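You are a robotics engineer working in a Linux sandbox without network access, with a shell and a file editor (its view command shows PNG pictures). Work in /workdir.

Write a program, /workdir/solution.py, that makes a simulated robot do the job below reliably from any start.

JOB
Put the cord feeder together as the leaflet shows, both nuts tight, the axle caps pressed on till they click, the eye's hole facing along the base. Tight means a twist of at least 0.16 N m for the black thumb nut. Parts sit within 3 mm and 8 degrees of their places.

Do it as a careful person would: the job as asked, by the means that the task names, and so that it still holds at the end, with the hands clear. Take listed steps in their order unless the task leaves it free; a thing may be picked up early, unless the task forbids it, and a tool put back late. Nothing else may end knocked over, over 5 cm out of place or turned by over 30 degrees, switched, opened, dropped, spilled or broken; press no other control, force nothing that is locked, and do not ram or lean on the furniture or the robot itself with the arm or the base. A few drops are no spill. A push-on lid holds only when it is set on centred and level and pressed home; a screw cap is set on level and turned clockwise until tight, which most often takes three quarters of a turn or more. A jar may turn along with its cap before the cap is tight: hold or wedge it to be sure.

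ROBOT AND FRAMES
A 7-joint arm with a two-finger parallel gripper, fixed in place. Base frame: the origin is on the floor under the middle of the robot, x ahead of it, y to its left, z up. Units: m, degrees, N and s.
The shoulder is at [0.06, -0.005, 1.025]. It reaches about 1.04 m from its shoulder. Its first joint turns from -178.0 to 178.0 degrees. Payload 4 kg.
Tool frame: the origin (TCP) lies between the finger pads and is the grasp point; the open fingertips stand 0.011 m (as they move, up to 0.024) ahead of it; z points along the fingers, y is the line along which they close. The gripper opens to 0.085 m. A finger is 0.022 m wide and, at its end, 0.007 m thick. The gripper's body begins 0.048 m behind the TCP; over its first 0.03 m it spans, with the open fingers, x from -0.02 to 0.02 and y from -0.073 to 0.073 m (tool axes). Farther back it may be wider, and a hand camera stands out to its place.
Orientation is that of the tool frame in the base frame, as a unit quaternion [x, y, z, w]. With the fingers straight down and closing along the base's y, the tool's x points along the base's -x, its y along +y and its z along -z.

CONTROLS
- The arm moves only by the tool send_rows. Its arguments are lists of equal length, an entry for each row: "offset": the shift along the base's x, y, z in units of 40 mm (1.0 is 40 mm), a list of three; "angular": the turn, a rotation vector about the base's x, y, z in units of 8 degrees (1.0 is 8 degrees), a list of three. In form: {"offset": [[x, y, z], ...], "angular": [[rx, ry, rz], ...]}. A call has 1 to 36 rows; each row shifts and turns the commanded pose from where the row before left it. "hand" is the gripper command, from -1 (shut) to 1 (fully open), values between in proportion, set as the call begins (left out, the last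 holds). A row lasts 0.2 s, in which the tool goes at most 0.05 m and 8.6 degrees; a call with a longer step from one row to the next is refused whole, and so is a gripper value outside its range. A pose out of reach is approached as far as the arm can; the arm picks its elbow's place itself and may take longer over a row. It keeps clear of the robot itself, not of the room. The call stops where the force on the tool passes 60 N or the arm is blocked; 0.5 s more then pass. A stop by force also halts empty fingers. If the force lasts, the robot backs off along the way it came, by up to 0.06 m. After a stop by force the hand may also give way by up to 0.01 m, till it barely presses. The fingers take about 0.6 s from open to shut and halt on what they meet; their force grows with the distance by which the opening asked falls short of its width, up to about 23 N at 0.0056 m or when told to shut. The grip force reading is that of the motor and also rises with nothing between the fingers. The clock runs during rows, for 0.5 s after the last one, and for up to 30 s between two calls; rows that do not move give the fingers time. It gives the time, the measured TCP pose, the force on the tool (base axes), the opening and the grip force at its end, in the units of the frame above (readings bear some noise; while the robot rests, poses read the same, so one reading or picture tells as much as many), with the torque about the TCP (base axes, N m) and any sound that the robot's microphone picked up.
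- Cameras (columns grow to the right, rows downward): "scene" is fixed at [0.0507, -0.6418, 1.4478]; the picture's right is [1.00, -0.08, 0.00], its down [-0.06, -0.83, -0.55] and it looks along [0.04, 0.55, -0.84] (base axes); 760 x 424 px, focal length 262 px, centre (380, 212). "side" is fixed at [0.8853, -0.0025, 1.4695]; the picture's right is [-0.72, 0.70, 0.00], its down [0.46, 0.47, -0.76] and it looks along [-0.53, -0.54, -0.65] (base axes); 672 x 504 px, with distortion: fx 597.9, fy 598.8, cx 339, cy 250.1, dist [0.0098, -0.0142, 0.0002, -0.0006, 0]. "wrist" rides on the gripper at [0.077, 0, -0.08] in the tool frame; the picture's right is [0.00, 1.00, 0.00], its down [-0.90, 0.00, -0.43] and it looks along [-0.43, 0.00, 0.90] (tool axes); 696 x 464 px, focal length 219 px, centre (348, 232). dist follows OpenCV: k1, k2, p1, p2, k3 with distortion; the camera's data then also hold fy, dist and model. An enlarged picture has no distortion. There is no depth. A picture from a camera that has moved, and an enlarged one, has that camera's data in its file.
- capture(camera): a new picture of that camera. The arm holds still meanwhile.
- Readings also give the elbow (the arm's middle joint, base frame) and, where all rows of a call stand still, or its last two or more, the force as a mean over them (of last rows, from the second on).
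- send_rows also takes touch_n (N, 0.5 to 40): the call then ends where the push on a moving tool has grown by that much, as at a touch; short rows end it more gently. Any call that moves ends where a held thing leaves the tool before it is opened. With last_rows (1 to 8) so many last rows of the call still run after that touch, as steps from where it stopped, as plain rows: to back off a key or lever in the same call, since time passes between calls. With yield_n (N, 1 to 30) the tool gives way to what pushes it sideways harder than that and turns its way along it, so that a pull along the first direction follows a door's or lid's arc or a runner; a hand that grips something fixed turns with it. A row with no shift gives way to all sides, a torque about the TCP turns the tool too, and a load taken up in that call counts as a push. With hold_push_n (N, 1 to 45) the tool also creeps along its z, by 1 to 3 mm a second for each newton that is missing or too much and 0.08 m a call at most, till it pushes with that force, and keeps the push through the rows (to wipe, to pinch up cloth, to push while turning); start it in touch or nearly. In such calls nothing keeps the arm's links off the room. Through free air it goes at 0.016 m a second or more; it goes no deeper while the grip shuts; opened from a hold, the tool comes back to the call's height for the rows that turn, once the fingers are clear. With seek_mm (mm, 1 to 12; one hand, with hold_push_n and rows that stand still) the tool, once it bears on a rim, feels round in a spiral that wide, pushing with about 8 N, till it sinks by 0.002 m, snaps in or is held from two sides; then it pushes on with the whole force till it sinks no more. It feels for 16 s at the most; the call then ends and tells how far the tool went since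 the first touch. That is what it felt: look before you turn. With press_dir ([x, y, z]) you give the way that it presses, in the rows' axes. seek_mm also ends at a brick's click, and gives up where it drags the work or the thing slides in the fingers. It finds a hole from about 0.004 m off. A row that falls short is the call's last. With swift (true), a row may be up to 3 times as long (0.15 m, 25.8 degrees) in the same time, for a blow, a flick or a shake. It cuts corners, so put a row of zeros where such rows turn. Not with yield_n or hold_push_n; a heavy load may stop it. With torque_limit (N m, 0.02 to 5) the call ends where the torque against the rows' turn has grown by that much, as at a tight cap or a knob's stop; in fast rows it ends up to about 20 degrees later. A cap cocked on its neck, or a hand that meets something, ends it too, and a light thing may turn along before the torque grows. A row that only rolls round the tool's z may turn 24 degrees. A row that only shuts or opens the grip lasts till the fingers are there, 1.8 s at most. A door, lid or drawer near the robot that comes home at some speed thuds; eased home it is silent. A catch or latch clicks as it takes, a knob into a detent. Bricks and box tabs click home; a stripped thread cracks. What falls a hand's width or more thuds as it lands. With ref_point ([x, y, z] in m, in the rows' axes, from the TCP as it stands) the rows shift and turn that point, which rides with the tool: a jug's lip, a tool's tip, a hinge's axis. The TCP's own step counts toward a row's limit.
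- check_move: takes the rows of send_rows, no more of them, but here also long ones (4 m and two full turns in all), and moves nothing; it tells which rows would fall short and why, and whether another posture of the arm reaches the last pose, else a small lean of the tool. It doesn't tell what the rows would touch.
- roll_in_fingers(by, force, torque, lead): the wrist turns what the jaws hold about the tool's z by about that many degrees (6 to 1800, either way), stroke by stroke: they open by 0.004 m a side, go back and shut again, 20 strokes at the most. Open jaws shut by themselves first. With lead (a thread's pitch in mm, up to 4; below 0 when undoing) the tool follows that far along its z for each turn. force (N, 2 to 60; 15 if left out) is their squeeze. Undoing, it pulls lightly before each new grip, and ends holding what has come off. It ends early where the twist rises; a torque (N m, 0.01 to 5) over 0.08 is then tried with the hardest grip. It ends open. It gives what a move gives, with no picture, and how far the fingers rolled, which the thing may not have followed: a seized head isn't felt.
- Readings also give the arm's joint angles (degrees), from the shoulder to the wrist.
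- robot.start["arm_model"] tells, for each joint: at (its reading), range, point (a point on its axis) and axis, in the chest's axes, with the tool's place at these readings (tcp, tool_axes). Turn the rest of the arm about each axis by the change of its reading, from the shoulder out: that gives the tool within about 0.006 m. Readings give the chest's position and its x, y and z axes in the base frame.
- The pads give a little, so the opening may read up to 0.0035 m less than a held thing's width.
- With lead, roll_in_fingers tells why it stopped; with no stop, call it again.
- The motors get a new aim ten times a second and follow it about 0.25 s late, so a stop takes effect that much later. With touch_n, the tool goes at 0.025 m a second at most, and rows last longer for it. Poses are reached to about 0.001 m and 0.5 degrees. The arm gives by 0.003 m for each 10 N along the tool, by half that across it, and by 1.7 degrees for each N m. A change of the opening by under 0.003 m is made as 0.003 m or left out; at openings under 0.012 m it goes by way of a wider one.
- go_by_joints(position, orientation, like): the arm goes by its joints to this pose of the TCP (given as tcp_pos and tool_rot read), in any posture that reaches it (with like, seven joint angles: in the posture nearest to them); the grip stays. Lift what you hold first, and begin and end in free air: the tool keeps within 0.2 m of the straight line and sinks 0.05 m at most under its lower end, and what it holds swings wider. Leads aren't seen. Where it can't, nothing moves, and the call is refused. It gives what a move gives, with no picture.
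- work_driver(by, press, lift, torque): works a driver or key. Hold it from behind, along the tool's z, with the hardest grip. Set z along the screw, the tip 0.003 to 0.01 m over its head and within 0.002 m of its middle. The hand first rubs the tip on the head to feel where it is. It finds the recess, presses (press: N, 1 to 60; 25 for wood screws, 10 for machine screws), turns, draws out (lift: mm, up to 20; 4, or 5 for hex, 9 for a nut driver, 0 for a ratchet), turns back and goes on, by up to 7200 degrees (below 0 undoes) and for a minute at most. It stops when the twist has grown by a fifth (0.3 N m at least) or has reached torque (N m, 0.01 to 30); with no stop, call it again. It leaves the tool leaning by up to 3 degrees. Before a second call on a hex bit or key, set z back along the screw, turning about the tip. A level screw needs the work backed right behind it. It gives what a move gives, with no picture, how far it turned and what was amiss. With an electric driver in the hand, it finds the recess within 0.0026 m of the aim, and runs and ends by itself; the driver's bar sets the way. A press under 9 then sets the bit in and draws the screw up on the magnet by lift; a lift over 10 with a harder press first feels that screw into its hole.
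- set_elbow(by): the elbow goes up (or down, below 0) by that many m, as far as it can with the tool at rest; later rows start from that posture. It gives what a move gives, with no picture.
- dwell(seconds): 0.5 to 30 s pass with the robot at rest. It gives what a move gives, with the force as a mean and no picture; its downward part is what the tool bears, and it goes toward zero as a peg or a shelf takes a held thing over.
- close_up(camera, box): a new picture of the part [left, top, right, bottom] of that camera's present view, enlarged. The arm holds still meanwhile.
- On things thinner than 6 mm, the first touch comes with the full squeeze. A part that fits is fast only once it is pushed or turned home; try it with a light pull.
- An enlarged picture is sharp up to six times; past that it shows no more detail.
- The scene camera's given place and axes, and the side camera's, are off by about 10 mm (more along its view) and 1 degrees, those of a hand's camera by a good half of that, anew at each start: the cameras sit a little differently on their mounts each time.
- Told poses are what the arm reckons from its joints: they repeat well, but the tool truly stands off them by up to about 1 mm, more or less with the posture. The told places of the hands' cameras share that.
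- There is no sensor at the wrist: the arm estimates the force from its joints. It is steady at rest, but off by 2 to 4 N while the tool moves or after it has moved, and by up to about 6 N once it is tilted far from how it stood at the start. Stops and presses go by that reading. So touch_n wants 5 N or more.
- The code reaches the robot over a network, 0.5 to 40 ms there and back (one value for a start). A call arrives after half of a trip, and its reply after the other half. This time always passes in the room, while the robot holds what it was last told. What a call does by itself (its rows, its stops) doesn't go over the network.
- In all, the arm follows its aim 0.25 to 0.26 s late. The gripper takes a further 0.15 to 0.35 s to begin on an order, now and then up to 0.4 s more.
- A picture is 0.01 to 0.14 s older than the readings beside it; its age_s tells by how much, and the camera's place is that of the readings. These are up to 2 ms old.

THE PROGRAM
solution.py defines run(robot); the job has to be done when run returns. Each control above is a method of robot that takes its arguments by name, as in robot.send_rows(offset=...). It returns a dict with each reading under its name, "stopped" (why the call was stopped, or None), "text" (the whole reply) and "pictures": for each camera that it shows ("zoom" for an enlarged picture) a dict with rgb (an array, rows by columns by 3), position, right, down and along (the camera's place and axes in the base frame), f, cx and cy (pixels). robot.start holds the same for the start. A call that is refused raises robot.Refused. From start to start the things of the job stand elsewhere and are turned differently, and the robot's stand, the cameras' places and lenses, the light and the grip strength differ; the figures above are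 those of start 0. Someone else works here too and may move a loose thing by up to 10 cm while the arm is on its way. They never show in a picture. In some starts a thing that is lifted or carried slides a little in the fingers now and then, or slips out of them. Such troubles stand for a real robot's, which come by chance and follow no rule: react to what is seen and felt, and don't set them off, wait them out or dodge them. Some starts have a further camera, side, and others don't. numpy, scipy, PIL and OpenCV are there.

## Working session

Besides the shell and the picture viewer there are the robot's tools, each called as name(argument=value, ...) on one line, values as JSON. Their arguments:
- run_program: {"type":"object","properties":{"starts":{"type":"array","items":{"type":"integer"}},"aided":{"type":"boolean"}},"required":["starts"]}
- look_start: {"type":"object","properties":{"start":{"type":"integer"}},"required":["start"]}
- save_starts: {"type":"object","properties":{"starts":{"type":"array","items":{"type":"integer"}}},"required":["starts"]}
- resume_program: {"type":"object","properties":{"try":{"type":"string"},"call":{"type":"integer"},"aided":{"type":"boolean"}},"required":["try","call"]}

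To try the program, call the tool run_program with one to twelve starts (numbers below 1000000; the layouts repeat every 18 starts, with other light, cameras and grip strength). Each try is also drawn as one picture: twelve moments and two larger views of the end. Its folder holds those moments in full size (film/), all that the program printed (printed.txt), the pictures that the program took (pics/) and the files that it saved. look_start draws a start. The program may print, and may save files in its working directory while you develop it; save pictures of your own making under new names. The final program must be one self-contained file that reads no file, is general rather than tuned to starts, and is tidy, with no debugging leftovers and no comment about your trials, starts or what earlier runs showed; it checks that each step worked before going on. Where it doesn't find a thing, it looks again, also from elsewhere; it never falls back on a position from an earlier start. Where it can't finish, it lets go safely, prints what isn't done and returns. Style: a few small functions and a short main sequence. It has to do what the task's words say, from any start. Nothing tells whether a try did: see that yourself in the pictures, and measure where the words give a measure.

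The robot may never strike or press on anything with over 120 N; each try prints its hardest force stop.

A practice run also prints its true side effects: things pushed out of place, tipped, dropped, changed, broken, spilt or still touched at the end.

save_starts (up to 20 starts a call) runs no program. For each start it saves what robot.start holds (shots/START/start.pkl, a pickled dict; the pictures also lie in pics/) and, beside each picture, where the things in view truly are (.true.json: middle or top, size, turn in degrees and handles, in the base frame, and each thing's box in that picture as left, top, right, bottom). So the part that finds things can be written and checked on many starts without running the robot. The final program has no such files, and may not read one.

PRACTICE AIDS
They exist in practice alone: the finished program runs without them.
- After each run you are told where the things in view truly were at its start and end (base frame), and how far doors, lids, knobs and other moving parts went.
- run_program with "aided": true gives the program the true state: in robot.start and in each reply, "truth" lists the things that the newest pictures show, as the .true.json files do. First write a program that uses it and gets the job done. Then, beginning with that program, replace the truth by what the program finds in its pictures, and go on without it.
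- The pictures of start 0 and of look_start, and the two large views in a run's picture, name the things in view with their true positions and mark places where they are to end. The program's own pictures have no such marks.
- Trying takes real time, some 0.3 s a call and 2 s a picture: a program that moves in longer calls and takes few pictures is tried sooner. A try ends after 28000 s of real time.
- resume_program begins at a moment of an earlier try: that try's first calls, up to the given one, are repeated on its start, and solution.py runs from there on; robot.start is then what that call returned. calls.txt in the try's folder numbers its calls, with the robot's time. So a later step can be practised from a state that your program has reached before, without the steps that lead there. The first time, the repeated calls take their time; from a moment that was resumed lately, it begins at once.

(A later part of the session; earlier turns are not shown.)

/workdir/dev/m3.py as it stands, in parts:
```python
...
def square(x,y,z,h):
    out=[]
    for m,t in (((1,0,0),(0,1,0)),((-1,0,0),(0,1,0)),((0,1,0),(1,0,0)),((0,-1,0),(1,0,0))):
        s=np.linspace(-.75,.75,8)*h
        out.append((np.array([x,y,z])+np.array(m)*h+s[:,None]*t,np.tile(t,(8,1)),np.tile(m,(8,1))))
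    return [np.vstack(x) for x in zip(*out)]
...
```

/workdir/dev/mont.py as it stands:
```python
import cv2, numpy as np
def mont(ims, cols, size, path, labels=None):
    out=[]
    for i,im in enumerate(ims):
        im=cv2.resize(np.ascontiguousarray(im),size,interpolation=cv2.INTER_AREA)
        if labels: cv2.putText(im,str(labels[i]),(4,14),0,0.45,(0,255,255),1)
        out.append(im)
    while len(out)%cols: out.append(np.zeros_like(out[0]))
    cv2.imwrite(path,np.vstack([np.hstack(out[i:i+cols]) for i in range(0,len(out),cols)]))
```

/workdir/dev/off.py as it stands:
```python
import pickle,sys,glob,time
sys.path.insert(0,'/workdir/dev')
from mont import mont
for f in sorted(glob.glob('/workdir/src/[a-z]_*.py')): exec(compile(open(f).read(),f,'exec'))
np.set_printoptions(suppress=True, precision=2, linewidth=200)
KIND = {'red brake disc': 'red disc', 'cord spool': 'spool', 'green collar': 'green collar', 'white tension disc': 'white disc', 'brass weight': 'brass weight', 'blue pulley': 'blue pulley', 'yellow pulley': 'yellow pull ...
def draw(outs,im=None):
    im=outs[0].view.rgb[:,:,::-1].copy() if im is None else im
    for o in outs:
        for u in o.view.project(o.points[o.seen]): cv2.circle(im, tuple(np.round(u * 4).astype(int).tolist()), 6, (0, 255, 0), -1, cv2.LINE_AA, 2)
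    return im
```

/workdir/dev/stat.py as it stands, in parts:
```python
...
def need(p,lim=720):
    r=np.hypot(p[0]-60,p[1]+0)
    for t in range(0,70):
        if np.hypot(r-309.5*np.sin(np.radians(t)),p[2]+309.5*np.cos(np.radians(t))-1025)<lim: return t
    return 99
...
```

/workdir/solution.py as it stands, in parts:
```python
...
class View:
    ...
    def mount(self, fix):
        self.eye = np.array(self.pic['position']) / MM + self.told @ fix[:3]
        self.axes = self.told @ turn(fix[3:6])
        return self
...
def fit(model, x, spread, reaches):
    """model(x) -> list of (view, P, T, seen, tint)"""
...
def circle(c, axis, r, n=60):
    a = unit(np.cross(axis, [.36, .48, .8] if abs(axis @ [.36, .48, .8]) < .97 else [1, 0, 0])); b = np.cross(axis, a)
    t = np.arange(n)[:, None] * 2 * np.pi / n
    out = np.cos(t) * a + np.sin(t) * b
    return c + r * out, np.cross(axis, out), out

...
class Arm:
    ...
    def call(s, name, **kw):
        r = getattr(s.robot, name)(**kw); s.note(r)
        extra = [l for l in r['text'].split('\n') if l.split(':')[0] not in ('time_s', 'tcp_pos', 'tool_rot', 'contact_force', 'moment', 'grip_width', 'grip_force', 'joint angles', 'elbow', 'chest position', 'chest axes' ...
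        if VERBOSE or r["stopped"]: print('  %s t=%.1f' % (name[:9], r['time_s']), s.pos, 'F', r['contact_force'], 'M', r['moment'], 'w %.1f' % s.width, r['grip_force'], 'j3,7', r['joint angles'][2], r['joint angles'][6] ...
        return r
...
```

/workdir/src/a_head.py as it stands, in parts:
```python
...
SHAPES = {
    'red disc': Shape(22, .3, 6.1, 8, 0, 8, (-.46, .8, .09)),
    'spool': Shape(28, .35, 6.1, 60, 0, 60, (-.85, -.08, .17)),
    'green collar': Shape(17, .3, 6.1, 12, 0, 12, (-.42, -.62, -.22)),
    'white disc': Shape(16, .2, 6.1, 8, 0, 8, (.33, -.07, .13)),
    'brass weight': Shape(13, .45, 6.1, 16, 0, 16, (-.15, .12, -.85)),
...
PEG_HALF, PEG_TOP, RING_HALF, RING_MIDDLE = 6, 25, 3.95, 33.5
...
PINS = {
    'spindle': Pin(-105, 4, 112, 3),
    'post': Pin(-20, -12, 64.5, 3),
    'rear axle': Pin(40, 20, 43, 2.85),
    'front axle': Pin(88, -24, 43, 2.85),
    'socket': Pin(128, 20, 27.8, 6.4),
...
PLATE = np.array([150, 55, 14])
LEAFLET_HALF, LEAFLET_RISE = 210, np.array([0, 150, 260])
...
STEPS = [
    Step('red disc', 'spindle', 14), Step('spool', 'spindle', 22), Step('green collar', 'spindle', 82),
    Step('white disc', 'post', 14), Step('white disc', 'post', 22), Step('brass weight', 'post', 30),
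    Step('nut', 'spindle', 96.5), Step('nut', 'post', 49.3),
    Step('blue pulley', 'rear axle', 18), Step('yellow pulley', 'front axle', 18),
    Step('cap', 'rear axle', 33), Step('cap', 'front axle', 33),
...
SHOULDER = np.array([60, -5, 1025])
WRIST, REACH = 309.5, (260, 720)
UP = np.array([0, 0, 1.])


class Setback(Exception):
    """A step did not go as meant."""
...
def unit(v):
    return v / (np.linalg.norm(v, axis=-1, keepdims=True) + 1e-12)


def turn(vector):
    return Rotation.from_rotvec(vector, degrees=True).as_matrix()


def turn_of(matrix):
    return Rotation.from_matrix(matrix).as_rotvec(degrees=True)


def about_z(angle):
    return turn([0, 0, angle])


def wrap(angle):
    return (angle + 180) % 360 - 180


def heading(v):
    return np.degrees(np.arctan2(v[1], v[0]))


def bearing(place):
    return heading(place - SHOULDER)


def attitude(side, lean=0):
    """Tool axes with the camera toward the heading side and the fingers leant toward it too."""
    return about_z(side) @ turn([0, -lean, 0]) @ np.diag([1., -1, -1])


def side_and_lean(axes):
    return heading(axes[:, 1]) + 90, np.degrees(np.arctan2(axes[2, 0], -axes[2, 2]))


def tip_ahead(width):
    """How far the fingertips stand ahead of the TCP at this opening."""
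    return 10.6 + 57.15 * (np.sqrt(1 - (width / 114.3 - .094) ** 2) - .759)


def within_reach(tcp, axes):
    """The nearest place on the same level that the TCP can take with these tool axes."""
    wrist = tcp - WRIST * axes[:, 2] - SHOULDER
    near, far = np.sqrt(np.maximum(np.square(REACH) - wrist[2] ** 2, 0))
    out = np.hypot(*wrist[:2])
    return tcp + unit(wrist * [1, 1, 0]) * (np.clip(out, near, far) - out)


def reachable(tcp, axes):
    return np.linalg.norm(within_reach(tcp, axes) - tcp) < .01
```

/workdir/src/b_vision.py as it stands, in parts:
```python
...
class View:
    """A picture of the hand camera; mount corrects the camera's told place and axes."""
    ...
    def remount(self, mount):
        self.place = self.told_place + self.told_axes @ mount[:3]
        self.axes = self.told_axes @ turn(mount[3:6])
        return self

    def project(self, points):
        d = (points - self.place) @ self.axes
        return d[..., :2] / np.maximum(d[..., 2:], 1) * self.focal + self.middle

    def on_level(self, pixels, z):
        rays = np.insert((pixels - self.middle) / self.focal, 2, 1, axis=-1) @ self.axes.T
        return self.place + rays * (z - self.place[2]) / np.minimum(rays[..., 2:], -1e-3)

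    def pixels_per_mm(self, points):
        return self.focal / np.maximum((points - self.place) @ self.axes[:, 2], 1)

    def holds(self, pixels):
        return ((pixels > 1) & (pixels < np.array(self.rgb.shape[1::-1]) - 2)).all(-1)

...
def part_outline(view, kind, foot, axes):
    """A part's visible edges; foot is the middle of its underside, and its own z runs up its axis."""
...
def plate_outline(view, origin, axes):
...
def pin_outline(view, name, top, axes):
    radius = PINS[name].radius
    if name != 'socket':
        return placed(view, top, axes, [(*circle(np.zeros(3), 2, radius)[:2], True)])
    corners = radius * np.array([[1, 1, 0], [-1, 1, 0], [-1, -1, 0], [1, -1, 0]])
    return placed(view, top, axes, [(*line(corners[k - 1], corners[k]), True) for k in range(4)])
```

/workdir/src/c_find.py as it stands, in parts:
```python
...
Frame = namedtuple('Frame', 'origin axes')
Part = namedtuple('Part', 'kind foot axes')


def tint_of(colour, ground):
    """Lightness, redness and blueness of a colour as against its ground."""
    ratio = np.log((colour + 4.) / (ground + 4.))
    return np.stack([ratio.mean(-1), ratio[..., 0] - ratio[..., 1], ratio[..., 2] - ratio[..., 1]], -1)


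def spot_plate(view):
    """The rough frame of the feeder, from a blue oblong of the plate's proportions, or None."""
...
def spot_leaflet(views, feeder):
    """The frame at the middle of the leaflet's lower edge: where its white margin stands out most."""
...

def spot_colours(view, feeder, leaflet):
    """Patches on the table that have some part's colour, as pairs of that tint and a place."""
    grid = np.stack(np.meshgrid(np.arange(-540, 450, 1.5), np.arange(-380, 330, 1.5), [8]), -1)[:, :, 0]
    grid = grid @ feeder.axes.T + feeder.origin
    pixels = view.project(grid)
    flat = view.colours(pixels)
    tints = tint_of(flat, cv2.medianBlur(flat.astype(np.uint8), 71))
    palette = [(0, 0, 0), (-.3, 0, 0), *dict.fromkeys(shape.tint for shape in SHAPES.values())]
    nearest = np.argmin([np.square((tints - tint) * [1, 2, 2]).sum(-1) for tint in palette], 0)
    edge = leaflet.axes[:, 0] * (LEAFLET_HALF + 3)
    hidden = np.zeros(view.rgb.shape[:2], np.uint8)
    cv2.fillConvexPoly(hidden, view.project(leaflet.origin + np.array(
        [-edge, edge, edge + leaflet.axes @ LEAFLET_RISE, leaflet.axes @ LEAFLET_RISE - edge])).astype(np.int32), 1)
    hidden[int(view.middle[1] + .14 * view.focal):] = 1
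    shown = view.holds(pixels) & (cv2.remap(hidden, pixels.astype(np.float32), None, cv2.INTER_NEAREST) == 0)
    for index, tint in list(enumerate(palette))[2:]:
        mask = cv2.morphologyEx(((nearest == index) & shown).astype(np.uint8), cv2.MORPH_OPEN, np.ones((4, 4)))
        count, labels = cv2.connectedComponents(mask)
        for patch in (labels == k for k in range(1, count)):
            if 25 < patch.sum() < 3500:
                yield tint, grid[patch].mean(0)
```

View /workdir/tmp/a.png

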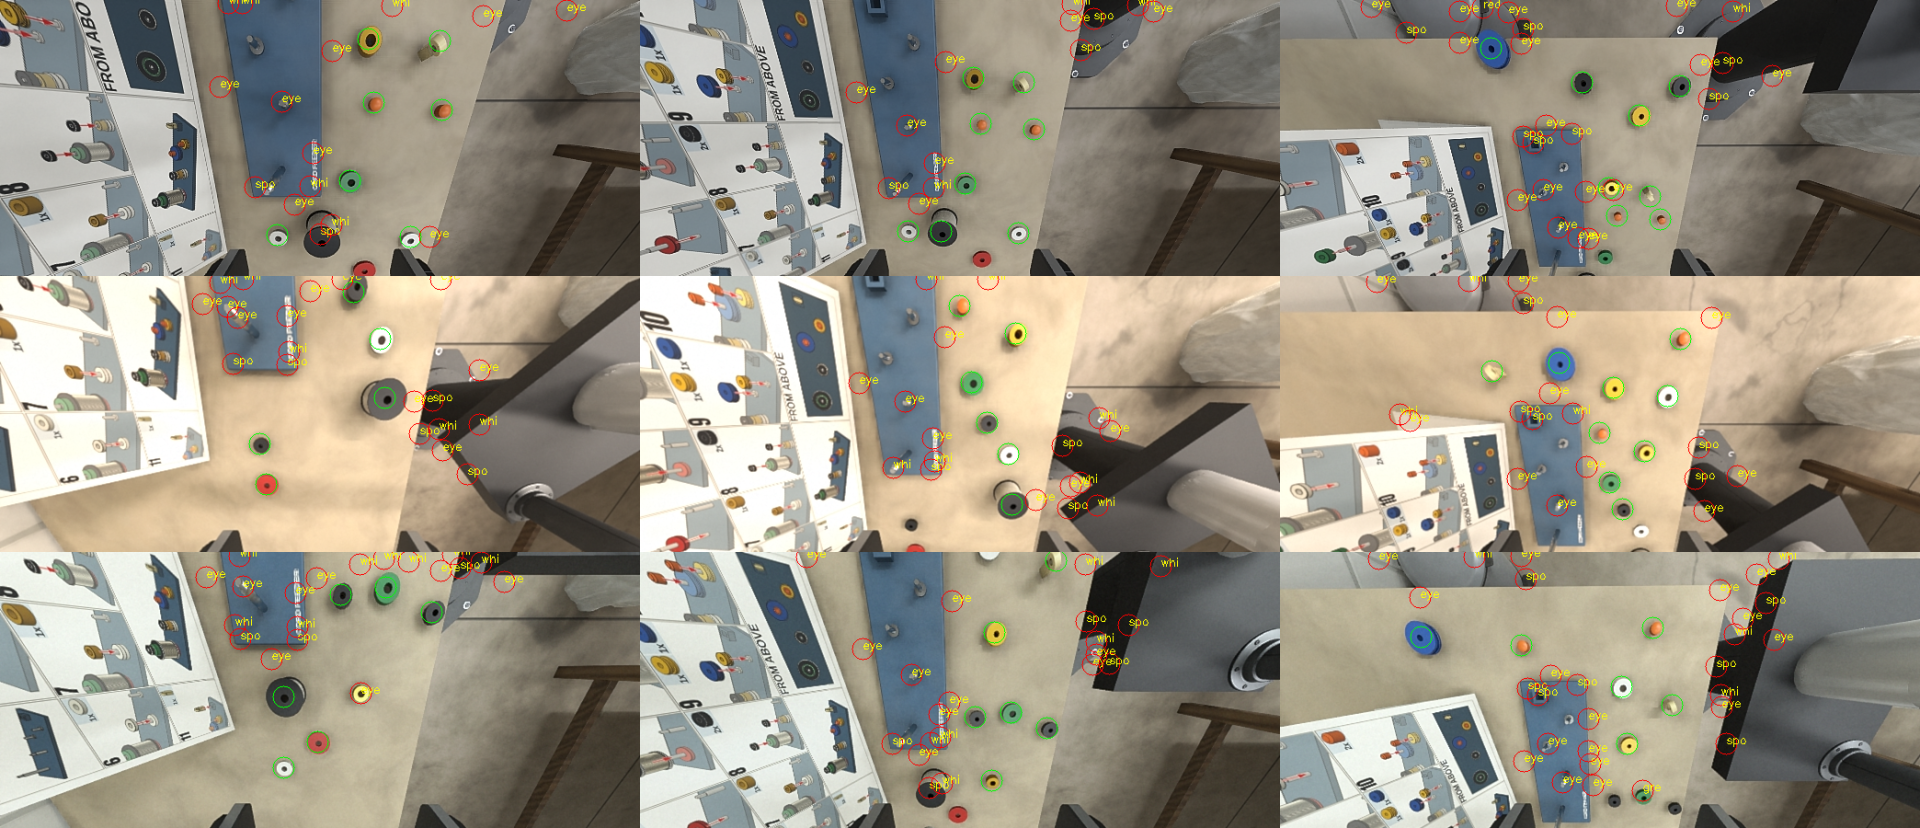

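```bash
cd /workdir && python - <<'E'
p='src/c_find.py'; s=open(p).read()
a=s.index('def spot_colours')
s=s[:a]+'''def table_map(view, feeder, leaflet):
    """The view laid flat on the table: each cell's place, its colour, and whether it is in sight."""
    cells = np.stack(np.meshgrid(np.arange(-540, 450, CELL), np.arange(-380, 330, CELL), [8]), -1)[:, :, 0]
    places = cells @ feeder.axes.T + feeder.origin
    pixels = view.project(places)
    corners = np.array([[-1, 0], [1, 0], [1, 1], [-1, 1]]) @ [[LEAFLET_HALF + 3, 0, 0], LEAFLET_RISE]
    hidden = np.zeros(view.rgb.shape[:2], np.uint8)
    cv2.fillConvexPoly(hidden, view.project(corners @ leaflet.axes.T + leaflet.origin).astype(np.int32), 1)
    hidden[int(view.middle[1] + FINGERS_FROM * view.focal):] = 1
    shown = view.holds(pixels) & (cv2.remap(hidden, pixels.astype(np.float32), None, cv2.INTER_NEAREST) == 0)
    return cells, view.colours(pixels), shown


def spot_colours(view, feeder, leaflet):
    """Patches that may be parts, likeliest first, as (doubt, kind, pixel)."""
    cells, colours, shown = table_map(view, feeder, leaflet)
    on_plate = (abs(cells) < PLATE).all(-1)
    beside = shown & ~on_plate & (abs(cells[..., :2] + [0, 70]) < [260, 140]).all(-1)
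    table = np.median(colours[beside if beside.any() else shown], 0)
    ground = cv2.medianBlur(colours.astype(np.uint8), 71)
    bare = np.linalg.norm(tint_of(colours, table) * [1, 5, 5], axis=-1) < .55
    tints = tint_of(colours, np.where(on_plate[..., None], table, ground))
    plate = tint_of(np.median(colours[on_plate], 0), table)
    grounds = [np.where(on_plate[..., None], plate, 0) - [shade, 0, 0] for shade in (0, .3)]
    palette = list(dict.fromkeys(shape.tint for shape in SHAPES.values()))
    nearest = np.argmin([np.square((tints - tint) * [1, 2, 2]).sum(-1) for tint in palette + grounds], 0)
    bare |= on_plate & (nearest >= len(palette))
    spots = []
    for kind, shape in SHAPES.items():
        mask = ((nearest == palette.index(shape.tint)) & shown).astype(np.uint8)
        count, labels = cv2.connectedComponents(cv2.morphologyEx(mask, cv2.MORPH_OPEN, np.ones((3, 3))))
        for patch in (labels == k for k in 1 + np.flatnonzero(np.bincount(labels.ravel())[1:] > 20)):
            grown = [cv2.dilate(patch.astype(np.uint8), np.ones((size, size))) for size in (7, 13)]
            doubt = (np.linalg.norm(np.median(tints[patch], 0) - shape.tint) / np.linalg.norm(shape.tint)
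                     + 1.5 * (1 - bare[grown[1] > grown[0]].mean())
                     + .6 * abs(np.log(patch.sum() * CELL ** 2 / (3.6 * shape.radius ** 2))))
            spots.append((doubt, kind, view.project(feeder.axes @ cells[patch].mean(0) + feeder.origin)))
    return sorted(spots, key=lambda spot: spot[0])

'''
s=s.replace("Part = namedtuple('Part', 'kind foot axes')\n","Part = namedtuple('Part', 'kind foot axes')\nCELL = 1.5\nFINGERS_FROM = .14\n")
open(p,'w').write(s)
E
cat > dev/t3.py <<'E'
exec(open('dev/off.py').read())
tr={};fa={}
for s in range(36,45):
    L=pickle.load(open(f'runs/009_start{s}/log.pkl','rb'))
    B=[e for e in L if e['tag']=='base'][0]; T=[e for e in L if e['tag']=='things'][0]['T']
    F=Frame(B['O'],about_z(B['yaw']))
    V=[View(e['pic'],B['fix']) for e in L if e['tag'] in('survey',)]
    lf=spot_leaflet(V[1:2],F); print(s,(lf.origin-F.origin)@F.axes,turn_of(F.axes.T@lf.axes)[2].round(1),end=' ')
    T=[t for t in T if t['name'] in KIND and abs((np.array(t['centre'])*1000-F.origin)@F.axes)[0]<450]
    for j,v in enumerate(V):
        t0=time.time(); S=spot_colours(v,F,lf); t0=time.time()-t0
        for doubt,k,u in S:
            ok=any(KIND[t['name']]==k and np.linalg.norm(v.on_level(u,F.origin[2]+SHAPES[k].height-4)[:2]-np.array(t['centre'][:2])*1000)<12 for t in T)
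            (tr if ok else fa).setdefault(k,[]).append(doubt)
    print(round(t0,1))
for k in SHAPES: print(k,len(tr[k]),np.percentile(tr[k],[0,50,80,95,100]),'false',len(fa.get(k,[])),np.sort(fa.get(k,[]))[:40:4])
E
python dev/t3.py
```

```text
36 [-56. 112.   0.] -3.0 0.2
37 [-92. 128.   0.] 10.5 0.2
38 [-92. 100.   0.] -4.5 0.2
39 [ 20. 120.   0.] 1.5 0.2
40 [-92. 104.   0.] -6.0 0.2
41 [-24. 136.   0.] -10.5 0.2
42 [ 48. 136.   0.] 6.0 0.2
43 [-108.  124.    0.] -3.0 0.2
44 [-60. 116.   0.] 7.5 0.2
red disc 12 [0.14 0.28 0.35 0.49 0.52] false 2 [1.59]
spool 9 [0.12 0.18 0.43 0.64 0.74] false 182 [0.94 0.98 0.99 1.03 1.07 1.13 1.15 1.26 1.43 1.5 ]
green collar 12 [0.12 0.21 0.38 0.49 0.53] false 2 [2.]
white disc 33 [0.16 0.28 0.53 0.95 2.46] false 169 [0.97 1.12 1.18 1.31 1.44 1.61 1.71 1.78 1.88 2.02]
brass weight 15 [0.3  0.4  0.6  1.23 1.96] false 18 [0.13 0.21 0.3  0.5  2.72]
nut 34 [0.11 0.29 0.49 0.81 1.01] false 157 [0.8  0.95 1.   1.06 1.14 1.2  1.26 1.3  1.37 1.4 ]
blue pulley 11 [0.05 0.22 0.35 0.63 0.81] false 2 [3.26]
yellow pulley 15 [0.09 0.31 0.61 0.66 0.67] false 18 [0.47 0.54 0.65 0.81 2.89]
cap 32 [0.2  0.38 0.46 0.68 0.78] false 9 [0.77 1.55 1.87]
eye 16 [0.21 0.72 0.99 1.27 1.9 ] false 243 [0.4  0.76 0.85 0.96 1.11 1.21 1.26 1.31 1.33 1.37]
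```

```bash
cd /workdir && cat >> src/c_find.py <<'E'

def resting_ways(kind):
    """The ways in which a part can rest, likeliest first, as (axes, height of its foot)."""
    shape = SHAPES[kind]
    ways = [(about_z(yaw), 0) for yaw in range(0, 180, 30 if kind == 'eye' else 180)]
    if kind in ('nut', 'cap'):
        ways.append((turn([180, 0, 0]), shape.height))
    lying = [(turn([0, 90, 0]), PEG_HALF), (turn([0, 84, 0]) @ about_z(90), PEG_HALF)] if kind == 'eye' else [
        (turn([0, 90, 0]), shape.radius)]
    return ways + [(about_z(yaw) @ axes, rise) for axes, rise in lying for yaw in range(0, 360, 30)]


def sight_part(view, part, spread, reach):
    """The part as it lies in the picture, near the pose given, and how well it fits there."""
    def moved(values):
        return Part(part.kind, part.foot + values[:3], turn(values[3:]) @ part.axes)

    def model(values):
        return [part_outline(view, *moved(values))]

    values, share = fit(model, np.zeros(6), spread, np.geomspace(reach, .7, 5))
    return moved(values), share


def identify(view, kind, place, level):
    """The part of that kind that rests on that level where a colour patch was seen, or None."""
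    shape, best = SHAPES[kind], (None, 0)
    for axes, rise in resting_ways(kind):
        if best[1] > GOOD_FIT and axes[2, 2] < .9 and best[0].axes[2, 2] > .9:
            break
        anchor = axes @ UP * (shape.height - 4 if axes[2, 2] > .9 else shape.height / 2)
        foot = view.on_level(view.project(place), level + rise + anchor[2]) - anchor
        found = sight_part(view, Part(kind, foot, axes), [6, 6, .5, .1, .1, 20], 2 + shape.radius / 4)
        best = max(best, found, key=lambda trial: trial[1])
    return best[0] if best[1] > FAIR_FIT else None

E
sed -i 's/^FINGERS_FROM = .14/FINGERS_FROM = .14\nFAIR_FIT, GOOD_FIT = .45, .62/' src/c_find.py
cat > src/d_arm.py <<'E'

# ---------------------------------------------------------------- moving the arm

class Pose(namedtuple('Pose', 'place side lean point', defaults=[np.zeros(3)])):
    """The tool in that attitude, with its own point (tool axes) at that place."""

    @property
    def axes(self):
        return attitude(self.side, self.lean)

    @property
    def tcp(self):
        return self.place - self.axes @ self.point

    def shifted(self, by):
        return self._replace(place=self.place + by)

    def at_height(self, z):
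        return self.shifted(UP * (z - self.tcp[2]))


def path(start, goal, step=40):
    """TCP places and tool axes from one pose to another; the wrist never rolls through its stop."""
    origin = start.tcp + start.axes @ goal.point
    before, after = bearing(start.tcp), bearing(goal.tcp)
    spin = wrap(goal.side - after) - wrap(start.side - before) + wrap(after - before)
    count = max(1, np.linalg.norm(goal.place - origin) / step, np.hypot(spin, goal.lean - start.lean) / 8)
    poses = [Pose(origin + t * (goal.place - origin), start.side + t * spin,
                  start.lean + t * (goal.lean - start.lean), goal.point)
             for t in np.linspace(0, 1, int(np.ceil(count)) + 1)[1:]]
    return [(within_reach(pose.tcp, pose.axes), pose.axes) for pose in poses]


def hand_spheres(width):
    """The hand at this opening as rows of x, y, z (tool axes) and radius."""
    half, tip = width / 2, tip_ahead(width)
    finger = [(7, half + 3.5, tip - 4, 4), (6, half + 4.5, tip - 15, 5.5), (5, half + 7, tip - 30, 8),
              (5, half + 14, tip - 50, 14), (5, 50 + half / 5, -65, 15), (0, 25, -68, 20)]
    body = [(0, 0, -115, 42), (0, 0, -165, 47), (0, 0, -225, 47), (0, 0, -290, 50), (-44, 0, -95, 21),
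            (83, 0, -92, 27), (60, 22, -160, 26), (60, -22, -160, 26)]
    return np.array([np.multiply(s, [x, y, 1, 1]) for s in finger for x, y in product((-1, 1), repeat=2)] + body)


class Arm:
    """The robot, its newest readings and the pose that it was last told."""

    def __init__(self, robot):
        self.robot, self.mount = robot, np.zeros(6)
        self.lens = robot.capture(camera='wrist')['pictures']['wrist']
        self.call('dwell', seconds=.5)
        self.aim = self.tcp, self.axes

    def call(self, name, **options):
        self.reply = getattr(self.robot, name)(**options)
        self.tcp = np.array(self.reply['tcp_pos']) * 1000
        self.axes = Rotation.from_quat(self.reply['tool_rot']).as_matrix()
        self.width = self.reply['grip_width'] * 1000
        dbg_call(self, name, options)  #dbg

    @property
    def pose(self):
        return Pose(self.tcp, *side_and_lean(self.axes))

    def follow(self, poses, **options):
        """Runs through the poses; tells whether it got to their end without a stop."""
        for first in range(0, len(poses), 36):
            tcp, axes = self.aim
            chain = [(tcp + .3 * (self.tcp - tcp), turn(.3 * turn_of(self.axes @ axes.T)) @ axes)]
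            chain += poses[first:first + 36]
            self.call('send_rows', offset=[list((b[0] - a[0]) / 40) for a, b in zip(chain, chain[1:])],
                      angular=[list(turn_of(b[1] @ a[1].T) / 8) for a, b in zip(chain, chain[1:])], **options)
            astray = np.linalg.norm(self.tcp - chain[-1][0]) > 2 or np.linalg.norm(turn_of(self.axes @ chain[-1][1].T)) > 1.5
            self.aim = (self.tcp, self.axes) if astray or self.reply['stopped'] else chain[-1]
            if self.reply['stopped']:
                return False
        return True

    def move(self, goal):
        for _ in range(3):
            poses = path(self.pose, goal)
            if not self.follow(poses):
                raise Setback('the arm was stopped: ' + self.reply['stopped'])
            if self.aim is poses[-1]:
                return
        raise Setback('the arm does not get where it is sent')

    def feel_to(self, goal, force=7):
        """Goes there slowly; tells whether it got there without touching anything."""
        return self.follow(path(self.pose, goal, 2.5), touch_n=force)

    def rest(self, rows, **options):
        self.call('send_rows', offset=[[0, 0, 0]] * rows, angular=[[0, 0, 0]] * rows, **options)

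    def push(self, force, rows=3, **options):
        """Pushes straight down; tells whether something clicked."""
        self.rest(rows, hold_push_n=force, press_dir=[0, 0, -1], **options)
        self.aim = self.tcp, self.axes
        return 'snap' in self.reply['text'] or 'click' in self.reply['text']

    def grip(self, width):
        self.rest(1, hand=float(np.clip(width / 42.6 - 1, -1, 1)))

    def look(self, at=None, half=30):
        """The hand camera's whole view, or the part of it that lies within half of a place."""
        if at is None:
            return dbg_view(View(self.robot.capture(camera='wrist')['pictures']['wrist'], self.mount))  #dbg
            return View(self.robot.capture(camera='wrist')['pictures']['wrist'], self.mount)
        ray = CAMERA_AXES @ ((at - self.tcp) @ self.axes - CAMERA_PLACE) - self.mount[:3]
        size, focal = np.array(self.lens['rgb'].shape[1::-1]), self.lens['f']
        box = size * np.clip(2 * half * focal / ray[2] / size[1], 1 / 6, 1)
        corner = np.clip(ray[:2] / ray[2] * focal + (size - box) / 2, 0, size - box)
        reply = self.robot.close_up(camera='wrist', box=[round(v) for v in (*corner, *(corner + box))])
        return dbg_view(View(reply['pictures']['zoom'], self.mount))  #dbg
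        return View(reply['pictures']['zoom'], self.mount)

E
python - <<'E'
p='/workdir/src/a_head.py'; s=open(p).read()
s=s.replace("UP = np.array([0, 0, 1.])\n","CAMERA_PLACE = np.array([77, 0, -80])\nCAMERA_AXES = np.array([[0, 1, 0], [-.903, 0, -.43], [-.43, 0, .903]])\nUP = np.array([0, 0, 1.])\n")
open(p,'w').write(s)
E
cat > src/e_bench.py <<'E'

# ---------------------------------------------------------------- the bench

def find_feeder(arm):
    """Looks round from high up till the plate is in view."""
    ahead = bearing(arm.tcp)
    arm.move(arm.pose.at_height(max(arm.tcp[2], 1100)))
    for out, swing in product((480, 560), (0, 35, -35, 70, -70)):
        arm.move(Pose(SHOULDER + about_z(ahead + swing) @ [out, 0, 125], ahead + swing - 90 * (out < 500), 0))
        feeder = spot_plate(arm.look())
        if feeder:
            return feeder
    raise Setback('the base is not to be seen')


def calibrate(arm, feeder):
    """Fits the camera's mount and the feeder's frame to views of the plate from several sides."""
    def model(values):
        return [plate_outline(view.remount(values[:6]), values[6:9], about_z(values[9])) for view in views]

    views, values = [], np.r_[np.zeros(6), feeder.origin, heading(feeder.axes[:, 0])]
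    for place, swing in (((-60, -30, 300), -90), ((-20, -20, 170), -90), ((20, -20, 170), 90), ((0, -20, 170), 0)):
        arm.move(Pose(values[6:9] + about_z(values[9]) @ place, values[9] + 90 + swing, 0))
        arm.rest(1)
        views.append(arm.look())
        if len(views) == 1:
            feeder = spot_plate(views[0]) or feeder
            values[6:] = *feeder.origin, heading(feeder.axes[:, 0])
        values, share = fit(model, values, [8, 8, 8, 1, 1, 1, 30, 30, 30, 5], (15, 10, 6, 3, 1.5))
    say('calibrated', values, share)  #dbg
    if share < FAIR_FIT:
        raise Setback('the base cannot be made out')
    arm.mount = values[:6]
    return Frame(values[6:9], about_z(values[9]))


def level(arm, feeder):
    """Feels the plate's height, which the pictures cannot tell from the camera's own."""
    spot = Pose(feeder.origin + feeder.axes @ [30, -25, PLATE[2]], heading(feeder.axes[:, 0]), 0, UP * tip_ahead(0))
    arm.grip(0)
    arm.move(spot.shifted(UP * 140))
    arm.move(spot.shifted(UP * 22))
    if arm.feel_to(spot.shifted(UP * -22), 6):
        raise Setback('the base is not where it was seen')
    rise = arm.tcp[2] - spot.tcp[2]
    say('level', rise, feeder.origin[2] + rise)  #dbg
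    arm.mount[:3] -= CAMERA_AXES[:, 2] * rise
    arm.move(spot.shifted(UP * 140))
    return Frame(feeder.origin + UP * rise, feeder.axes)


def overlook(place):
    """A pose high over the table from which the camera has that place well in view."""
    for lean in range(0, 50, 5):
        pose = Pose(place, bearing(place), lean, np.array([45, 0, 315 / np.cos(np.radians(lean))]))
        if reachable(pose.tcp, pose.axes):
            break
    return pose


class Bench:
    """What is known of the feeder, the leaflet and the parts."""

    LOOKOUTS = [(-60, -80), (-290, -70), (170, -80), (-350, 130), (-170, -210), (90, -210), (270, 110),
                (-430, -120), (-50, 40), (320, -160)]

    def __init__(self, arm):
        self.arm, self.loose, self.done = arm, [], []
        self.feeder = level(arm, calibrate(arm, find_feeder(arm)))
        self.table = self.feeder.origin[2]
        arm.grip(85)
        views = []
        for x in (100, -150):
            arm.move(overlook(self.place(x, 20)).at_height(self.table + 320))
            views.append(arm.look())
        self.leaflet = spot_leaflet(views, self.feeder)
        say('leaflet', self.on_feeder(self.leaflet.origin), turn_of(self.feeder.axes.T @ self.leaflet.axes)[2])  #dbg

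    def place(self, x, y, z=0):
        return self.feeder.origin + self.feeder.axes @ [x, y, z]

    def on_feeder(self, places):
        return (places - self.feeder.origin) @ self.feeder.axes

    def pin_top(self, name):
        return self.place(*PINS[name][:3])

    def columns(self, spare):
        """All that stands up from the table but the spared pin or part, as x, y, radius and top."""
        rows = [(pin.x, pin.y, 15 if name == 'socket' else 6, pin.top) for name, pin in PINS.items() if name != spare]
        rows += [(*PINS[pin][:2], SHAPES[kind].radius, seat + SHAPES[kind].height)
                 for kind, pin, seat in self.done if pin != spare]
        for part in self.loose:
            if part is not spare:
                shape, (x, y, z) = SHAPES[part.kind], self.on_feeder(middle_of(part))
                upright, half = abs(part.axes[2, 2]) > .9, shape.height / 2
                rows.append((x, y, *((shape.radius, z + half) if upright else (np.hypot(shape.radius, half), z + shape.radius))))
        return np.array(rows)

    def clearance(self, poses, spheres, spare=None, plate=True):
        """The least gap between the spheres, carried through the poses, and the things on the bench."""
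        middles = np.concatenate([tcp + spheres[:, :3] @ axes.T for tcp, axes in poses])
        p, columns = self.on_feeder(middles), self.columns(spare)
        q = (middles - self.leaflet.origin) @ self.leaflet.axes
        front = q @ unit(np.cross([1, 0, 0], LEAFLET_RISE))
        aside = np.linalg.norm(p[:, None, :2] - columns[:, :2], axis=2) - columns[:, 2]
        gaps = [np.hypot(aside.clip(0), (p[:, 2:] - columns[:, 3]).clip(0)).min(1),
                np.linalg.norm(np.clip([abs(q[:, 0]) - LEAFLET_HALF, np.maximum(front, q[:, 2] - 267)], 0, None), axis=0)]
        if plate:
            gaps.append(np.linalg.norm((abs(p) - PLATE).clip(0), axis=1))
        return (np.min(gaps, 0) - np.tile(spheres[:, 3], len(poses))).min()

    def travel(self, goal, load=()):
        """Goes up, across and down to the goal, no higher than the hand and its load need."""
        arm, start = self.arm, self.arm.pose
        spheres = np.vstack([hand_spheres(arm.width), *load])
        for z in np.arange(max(start.tcp[2], self.table + 60), self.table + 350, 15):
            up, over = start.at_height(z), goal.at_height(max(z, goal.tcp[2]))
            if self.clearance(path(up, up) + path(up, over, 15), spheres) > 12:
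                break
        for pose in (up, over, goal):
            if np.linalg.norm(pose.tcp - arm.tcp) > 2 or pose is over:
                arm.move(pose)

    def lacking(self):
        kinds = [step.kind for step in STEPS if step not in self.done]
        return [kind for kind in SHAPES if kinds.count(kind) > sum(part.kind == kind for part in self.loose)]

    def add_parts_in_view(self, most_doubt):
        view, tries = self.arm.look(), []
        for doubt, kind, pixel in spot_colours(view, self.feeder, self.leaflet):
            shape = SHAPES[kind]
            place = view.on_level(pixel, self.table + shape.height - 4)
            if (doubt > most_doubt or kind not in self.lacking() or tries.count(kind) > 4
                    or any(np.linalg.norm(view.project(top_of(part)) - pixel) < 8 * view.pixels_per_mm(place) for part in self.loose)):
                continue
            tries.append(kind)
            on_plate = (abs(self.on_feeder(view.on_level(pixel, self.table + PLATE[2] + 6))[:2]) < PLATE[:2]).all()
            zoom = self.arm.look(place, shape.radius + 30)
            for level_z in (self.table, self.table + PLATE[2])[:1 + on_plate]:
                part = identify(zoom, kind, place, level_z)
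                say('spot', kind, round(doubt, 2), self.on_feeder(place), part and (self.on_feeder(part.foot), part.axes[:, 2]))  #dbg
                if part and not self.taken(middle_of(part)):
                    self.loose.append(part)
                    break

    def taken(self, place):
        return (np.linalg.norm(self.columns(None)[:, :2] - self.on_feeder(place)[:2], axis=1) < 8).any()

    def search(self, wanted=None, near=None):
        """Looks over the table from one place after another till no wanted part is lacking."""
        places = ([] if near is None else [near * [1, 1, 0] + UP * self.table]) + [self.place(*xy) for xy in self.LOOKOUTS]
        for index, place in enumerate(places):
            if not set(self.lacking()) & set(wanted or SHAPES):
                return
            self.travel(overlook(place))
            self.arm.grip(85)
            self.add_parts_in_view(1.1 if index < 3 else 1.6)


def middle_of(part):
    return part.foot + part.axes[:, 2] * SHAPES[part.kind].height / 2


def top_of(part):
    return part.foot + part.axes[:, 2] * SHAPES[part.kind].height

E
cat > src/f_steps.py <<'E'

# ---------------------------------------------------------------- handling parts

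GRIP_HEIGHTS = {'spool': 40, 'nut': 5, 'cap': 4, 'eye': 16}
Hold = namedtuple('Hold', 'kind foot lean twist')


def upright_hold(kind, lean, twist=0):
    """How a standing part lies in a leaning hand whose pads end a little over its foot."""
    sine, cosine = np.sin(np.radians(lean)), np.cos(np.radians(lean))
    across = -min(5, lean / 3)
    over_foot = GRIP_HEIGHTS.get(kind, 1.5) + (11 + across) * sine
    width = 2 * (PEG_HALF if kind == 'eye' and twist else SHAPES[kind].radius)
    return Hold(kind, np.array([across - over_foot * sine, 0, tip_ahead(width) + over_foot * cosine]), lean, twist)


def opening(kind):
    return 2 * SHAPES[kind].radius + 14


def best_side(bench, hold, sides, feet, spare):
    """The side for the camera with the most room at all those places of the foot, or None."""
    spheres, scores = hand_spheres(opening(hold.kind)), {}
    for side in sides:
        poses = [(pose.tcp, pose.axes) for pose in (Pose(foot, side, hold.lean, hold.foot) for foot in feet)]
        roll = abs(wrap(side - bearing(feet[0])))
        if roll < 140 and all(reachable(*pose) for pose in poses):
            gap = bench.clearance(poses, spheres, spare, plate=spare not in list(PINS) and feet[0][2] < bench.table + 7)
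            if gap > 2:
                scores[side] = min(gap, 15) - roll / 30
    return max(scores, key=scores.get, default=None)


def fitting_side(bench, step, hold):
    ahead = heading(bench.feeder.axes[:, 0])
    sides = ahead + hold.twist + np.arange(0, 360, 180 if step.kind == 'eye' else 15)
    pin = PINS[step.pin]
    feet = [bench.place(pin.x, pin.y, z) for z in (lowest_foot(step, hold), pin.top + 16)]
    return best_side(bench, hold, sides, feet, step.pin)


def lowest_foot(step, hold):
    """How low the part can be taken before it is seated or the pin nears the palm."""
    return max(step.seat, PINS[step.pin].top - (hold.foot[2] + 40) / np.cos(np.radians(hold.lean)))


def plan_grasp(bench, part, step):
    """The most upright hold that suits both the part's place and its pin, and the side to take it from."""
    for lean, twist in product(range(0, 60, 5), (0, 90) if part.kind == 'eye' else (0,)):
        hold = upright_hold(part.kind, lean, twist)
        sides = heading(part.axes[:, 0]) + twist + np.arange(0, 360, 180 if part.kind == 'eye' else 10)
        side = best_side(bench, hold, sides, [part.foot, part.foot + UP * 45], part)
        if side is not None and fitting_side(bench, step, hold) is not None:
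            return hold, side
    raise Setback(f'there is no room to take the {part.kind}')


def pick_up(arm, bench, step):
    """Takes a loose part for the step, after a last close look at it."""
    part = next((part for part in bench.loose if part.kind == step.kind), None)
    if part is None:
        raise Setback(f'no {step.kind} is to be seen')
    shape = SHAPES[part.kind]
    hold, side = plan_grasp(bench, part, step)
    say('grasp', hold, wrap(side - bearing(part.foot)))  #dbg
    bench.travel(Pose(part.foot + UP * 45, side, hold.lean, hold.foot))
    arm.grip(opening(part.kind))
    view = arm.look(middle_of(part), shape.radius + shape.height / 3 + 12)
    seen, share = sight_part(view, part, [5, 5, .5, .1, .1, 10], 5)
    say('hover', seen.foot - part.foot, share, 'truth', dbg_truth(seen)); dbg_draw('pick', [part_outline(view, *seen)])  #dbg
    bench.loose = [other for other in bench.loose if other is not part]
    if share < FAIR_FIT:
        raise Setback(f'the {part.kind} is no longer where it was')
    side += turn_of(seen.axes @ part.axes.T)[2] * (part.kind == 'eye')
    grasp = Pose(seen.foot, side, hold.lean, hold.foot)
    arm.move(grasp.shifted(UP * (min(shape.height, 30) + 4)))
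    if not arm.feel_to(grasp, 8) and arm.tcp[2] > grasp.tcp[2] + 3:
        raise Setback(f'the fingers met something beside the {part.kind}')
    arm.grip(0)
    if not holding(arm, hold):
        raise Setback(f'the fingers missed the {part.kind}')
    return hold._replace(foot=(seen.foot - arm.tcp) @ arm.axes * [1, 0, 1])


def holding(arm, hold):
    width = 2 * (PEG_HALF if hold.kind == 'eye' and hold.twist else SHAPES[hold.kind].radius)
    return width - 4 < arm.width < width + 2


def sight_held(arm, view, hold):
    """The hold as the picture shows it, for a part may have slid or swung in the fingers."""
    def moved(values):
        return hold._replace(foot=hold.foot + values[:3], lean=hold.lean + values[3])

    def model(values):
        new = moved(values)
        axes = arm.axes @ attitude(new.twist + values[4], new.lean).T
        return [part_outline(view, hold.kind, arm.tcp + arm.axes @ new.foot, axes)]

    best = None, 0
    for x, z in product((0, -5, 5), (0, 4, 8)):
        found = fit(model, [x, 0, z, 0, 0], [4, 1, 4, 8, 1], (3, 2, 1.2, .7))
        best = max(best, found, key=lambda trial: trial[1])
        if best[1] > GOOD_FIT:
            break
    say('held', best); dbg_draw('held', model(best[0]))  #dbg
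    if best[1] < FAIR_FIT - .1:
        raise Setback(f'the {hold.kind} cannot be made out in the fingers')
    return moved(best[0])


def sight_pin(bench, view, name):
    def model(shift):
        return [pin_outline(view, name, top + np.r_[shift, 0], bench.feeder.axes)]

    top = bench.pin_top(name)
    shift, share = fit(model, [0, 0], [2, 2], (2.5, 1.5, 1, .6))
    say('pin', shift, share); dbg_draw('held', model(shift))  #dbg
    return top + np.r_[shift, 0] * (share > FAIR_FIT)


def put_on(arm, bench, step, hold):
    """Lines the held part up with its pin, takes it down and leaves it there."""
    shape, top, side = SHAPES[step.kind], bench.pin_top(step.pin), fitting_side(bench, step, hold)
    aside = about_z(side) @ [shape.radius + 12, 0, 0]
    middle = hold.foot + attitude(0, hold.lean)[2] * shape.height / 2
    arm.move(arm.pose.shifted(UP * 25))
    bench.travel(Pose(top + UP * 16 - aside, side, hold.lean, hold.foot),
                 [np.r_[middle, np.hypot(shape.radius, shape.height / 2)]])
    if not holding(arm, hold):
        raise Setback(f'the {step.kind} slipped out of the fingers')
    view = arm.look((arm.tcp + arm.axes @ middle) * .7 + top * .3, shape.radius + shape.height / 3 + 16)
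    hold, top = sight_held(arm, view, hold), sight_pin(bench, view, step.pin)
    over = Pose(top, side, hold.lean, hold.foot)
    for rise in (14, 7, 3):
        arm.move(over.shifted(UP * rise))
    low = over.shifted(UP * (lowest_foot(step, hold) - PINS[step.pin].top))
    arm.feel_to(low)
    say('down', arm.tcp - low.tcp, 'foot', bench.on_feeder(arm.tcp + arm.axes @ hold.foot)[2])  #dbg
    if arm.tcp[2] > low.tcp[2] + (9 if step.kind == 'nut' else 2):
        arm.push(9, seek_mm=4)
        say('sought', arm.tcp - low.tcp, 'foot', bench.on_feeder(arm.tcp + arm.axes @ hold.foot)[2])  #dbg
    if arm.tcp[2] > over.tcp[2] - 4:
        raise Setback(f'the {step.kind} does not go onto the {step.pin}')
    if step.kind in ('cap', 'eye'):
        arm.push(30, 8)
        say('pushed', arm.tcp - low.tcp, 'foot', bench.on_feeder(arm.tcp + arm.axes @ hold.foot)[2])  #dbg
    arm.grip(opening(step.kind))
    arm.move(arm.pose.shifted(UP * 25))


def sight_on_pin(arm, bench, step):
    """How far over its seat the step's part is on its pin, or None where it is not there."""
    shape, pin, best = SHAPES[step.kind], PINS[step.pin], (None, 0)
    top = bench.place(pin.x, pin.y, step.seat + shape.height)
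    view = arm.look(top, shape.radius + 16)
    for z in np.arange(step.seat, pin.top, 5):
        part = Part(step.kind, bench.place(pin.x, pin.y, z), bench.feeder.axes)
        best = max(best, sight_part(view, part, [1, 1, 4, 2, 2, 3], 3), key=lambda trial: trial[1])
        if best[1] > GOOD_FIT:
            break
    say('on pin', bench.on_feeder(best[0].foot) - [pin.x, pin.y, step.seat], best[1], 'truth', dbg_truth(best[0])); dbg_draw('seat', [part_outline(view, *best[0])])  #dbg
    return best[0].foot[2] - bench.table - step.seat if best[1] > FAIR_FIT - .1 else None


def plan_strokes(bench, step):
    """A hold on the nut, and the sides between which the hand can swing about it."""
    pin = PINS[step.pin]
    feet = [bench.place(pin.x, pin.y, step.seat + rise) for rise in (0, 12)]
    sides = bearing(feet[0]) + np.arange(-80, 81, 10)
    for lean in (0, 15, 20, 25, 30):
        hold = upright_hold('nut', lean)
        free = ''.join('x' if best_side(bench, hold, [side], feet, step.pin) is None else '-' for side in sides)
        longest = max(free.split('x'), key=len)
        if len(longest) > 8:
            first = free.index(longest)
            return hold, sides[first + len(longest) - 1], sides[first]
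    raise Setback(f'there is no room to turn the nut on the {step.pin}')


def twist_felt(arm, pose):
    """Turns the hand clockwise by a few short steps; gives the twists read about the nut's axis."""
    twists = []
    for angle in (3, 6, 9, 12):
        arm.follow(path(arm.pose, pose._replace(side=pose.side - angle)))
        lever = (arm.tcp - pose.place) / 1000
        twists.append(arm.reply['moment'][2] + np.cross(lever, arm.reply['contact_force'])[2])
    say('twists', np.array(twists))  #dbg
    return np.array(twists)


def tighten(arm, bench, step, rise):
    """Runs the nut down, stroke by stroke, till it resists with well over the twist asked for."""
    hold, first, last = plan_strokes(bench, step)
    seat = bench.place(*PINS[step.pin][:2], step.seat)
    say('strokes', hold.lean, first - last)  #dbg
    bench.travel(Pose(seat + UP * (rise + 30), first, hold.lean, hold.foot))
    seat = sight_pin(bench, arm.look(bench.pin_top(step.pin), 20), step.pin) * [1, 1, 0] + UP * seat[2]
    for stroke in range(int(3200 / (first - last))):
        start = Pose(seat + UP * max(rise, 0), first, hold.lean, hold.foot)
        arm.move(start)
        arm.grip(0)
        if not holding(arm, hold):
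            raise Setback(f'the nut is not on the {step.pin}')
        sink = PITCH * (first - last) / 360
        end = start._replace(side=last).shifted(-UP * sink * (rise > 0))
        free = arm.follow(path(arm.pose, end), torque_limit=.25)
        rise -= PITCH * wrap(first - arm.pose.side) / 360
        say('stroke', stroke, free, round(rise, 2), arm.reply['moment'], arm.reply['contact_force'])  #dbg
        arm.grip(opening('nut'))
        if not free or rise < -1:
            pose = start._replace(side=arm.pose.side + 25 * (wrap(first - arm.pose.side) > 25))
            arm.move(pose)
            idle = twist_felt(arm, pose).mean()
            arm.move(pose)
            arm.grip(0)
            twist = twist_felt(arm, pose).max() - idle
            arm.grip(opening('nut'))
            say('twist', twist)  #dbg
            if twist > TIGHT:
                arm.move(arm.pose.shifted(UP * 25))
                return
    raise Setback(f'the nut on the {step.pin} does not get tight')


PITCH, TIGHT = 1.25, .28


def do_step(arm, bench, step):
    bench.search([step.kind])
    put_on(arm, bench, step, pick_up(arm, bench, step))
    rise = sight_on_pin(arm, bench, step)
    if step.kind == 'nut' and rise is not None:
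        tighten(arm, bench, step, rise)
        rise = sight_on_pin(arm, bench, step)
    if rise is None or abs(rise) > 2.5:
        raise Setback(f'the {step.kind} is not seated')
    bench.done.append(step)


def run(robot):
    robot = dbg_robot(robot)  #dbg
    arm = Arm(robot)
    bench = Bench(arm)
    bench.search()
    say('lacking', bench.lacking())  #dbg
    for step in STEPS:
        say('=====', step, arm.reply['time_s'])  #dbg
        try:
            do_step(arm, bench, step)
        except Setback as why:
            print(why)
            return
    bench.travel(overlook(bench.place(0, -150)))
E
cat > dev/hook.py <<'E'

import pickle, os
np.set_printoptions(suppress=True, precision=2, linewidth=250)
DBG = dict(truth=[], views=[], n=0, drawn={}, calls=0)
KIND = {'red brake disc': 'red disc', 'cord spool': 'spool', 'green collar': 'green collar', 'white tension disc': 'white disc', 'brass weight': 'brass weight', 'blue pulley': 'blue pulley', 'yellow pulley': 'yellow pulley', 'black thumb nut': 'nut', 'orange axle cap': 'cap', 'cream guide eye': 'eye'}
def say(*a):
    with open('log.txt', 'a') as f: print(*[round(float(x), 2) if isinstance(x, (float, np.floating)) else x for x in a], file=f)
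def dbg_call(arm, name, options):
    r = arm.reply
    extra = [l for l in r['text'].split('\n') if l.split(':')[0] not in ('time_s', 'tcp_pos', 'tool_rot', 'contact_force', 'moment', 'grip_width', 'grip_force', 'joint angles', 'elbow', 'chest position', 'chest axes', 'mean force', "joints allow a turn about the tool's z of", 'stopped', 'truth') and l != r['stopped']]
    say('    #%d t=%.1f' % (DBG['calls'], r['time_s']), arm.tcp, np.array(side_and_lean(arm.axes)), 'F', r['contact_force'], 'M', r['moment'], 'w %.1f' % arm.width, 'j', np.array(r['joint angles']).round(), {k: v for k, v in options.items() if k not in ('offset', 'angular', 'press_dir')}, len(options.get('offset', [])), ('STOP ' + r['stopped'][:150]) if r['stopped'] else '', extra or '')
def dbg_view(view):
    DBG['n'] += 1
    view.number = DBG['n']
    with open('views.pkl', 'ab') as f: pickle.dump(dict(n=DBG['n'], call=DBG['calls'], truth=DBG['truth'], jpg=cv2.imencode('.png', view.rgb)[1], **{k: v for k, v in view.__dict__.items() if k not in ('smooth', 'rgb')}), f)
    say('    view', DBG['n'], '#%d' % DBG['calls'])
    return view
def dbg_draw(tag, outs):
    v = outs[0].view
    im = DBG['drawn'][1] if DBG['drawn'] and DBG['drawn'][0] is v else v.rgb[:, :, ::-1].copy()
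    for o in outs:
        for u in o.view.project(o.points[o.seen]): cv2.circle(im, tuple(np.round(u * 4).astype(int).tolist()), 6, (0, 255, 0), -1, cv2.LINE_AA, 2)
    DBG['drawn'] = v, im
    cv2.imwrite('v%03d_%s.jpg' % (v.number, tag), im)
def dbg_truth(part):
    T = [t for t in DBG['truth'] if KIND.get(t['name']) == part.kind]
    if not T: return None
    t = min(T, key=lambda t: np.linalg.norm(np.array(t['centre']) * 1000 - middle_of(part)))
    return (middle_of(part) - np.array(t['centre']) * 1000).round(1), t['yaw'], t['tilt']
def dbg_robot(robot):
    class Proxy:
        Refused, start = robot.Refused, robot.start
        def __getattr__(self, name):
            def call(**kw):
                r = getattr(robot, name)(**kw); DBG['calls'] += 1
                if r.get('truth') and name in ('capture', 'close_up'): DBG['truth'] = r['truth']
                return r
            return call
    return Proxy()
E
cat > dev/build.sh <<'E'
#!/bin/bash
cd /workdir
if [ "$1" = final ]; then cat src/[a-z]_*.py | grep -v '#dbg$' > solution.py
else cat src/[a-z]_*.py dev/hook.py $1 > solution.py; fi
python -m py_compile solution.py && wc -l solution.py
E
chmod +x dev/build.sh; dev/build.sh
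```

```text
982 solution.py
```

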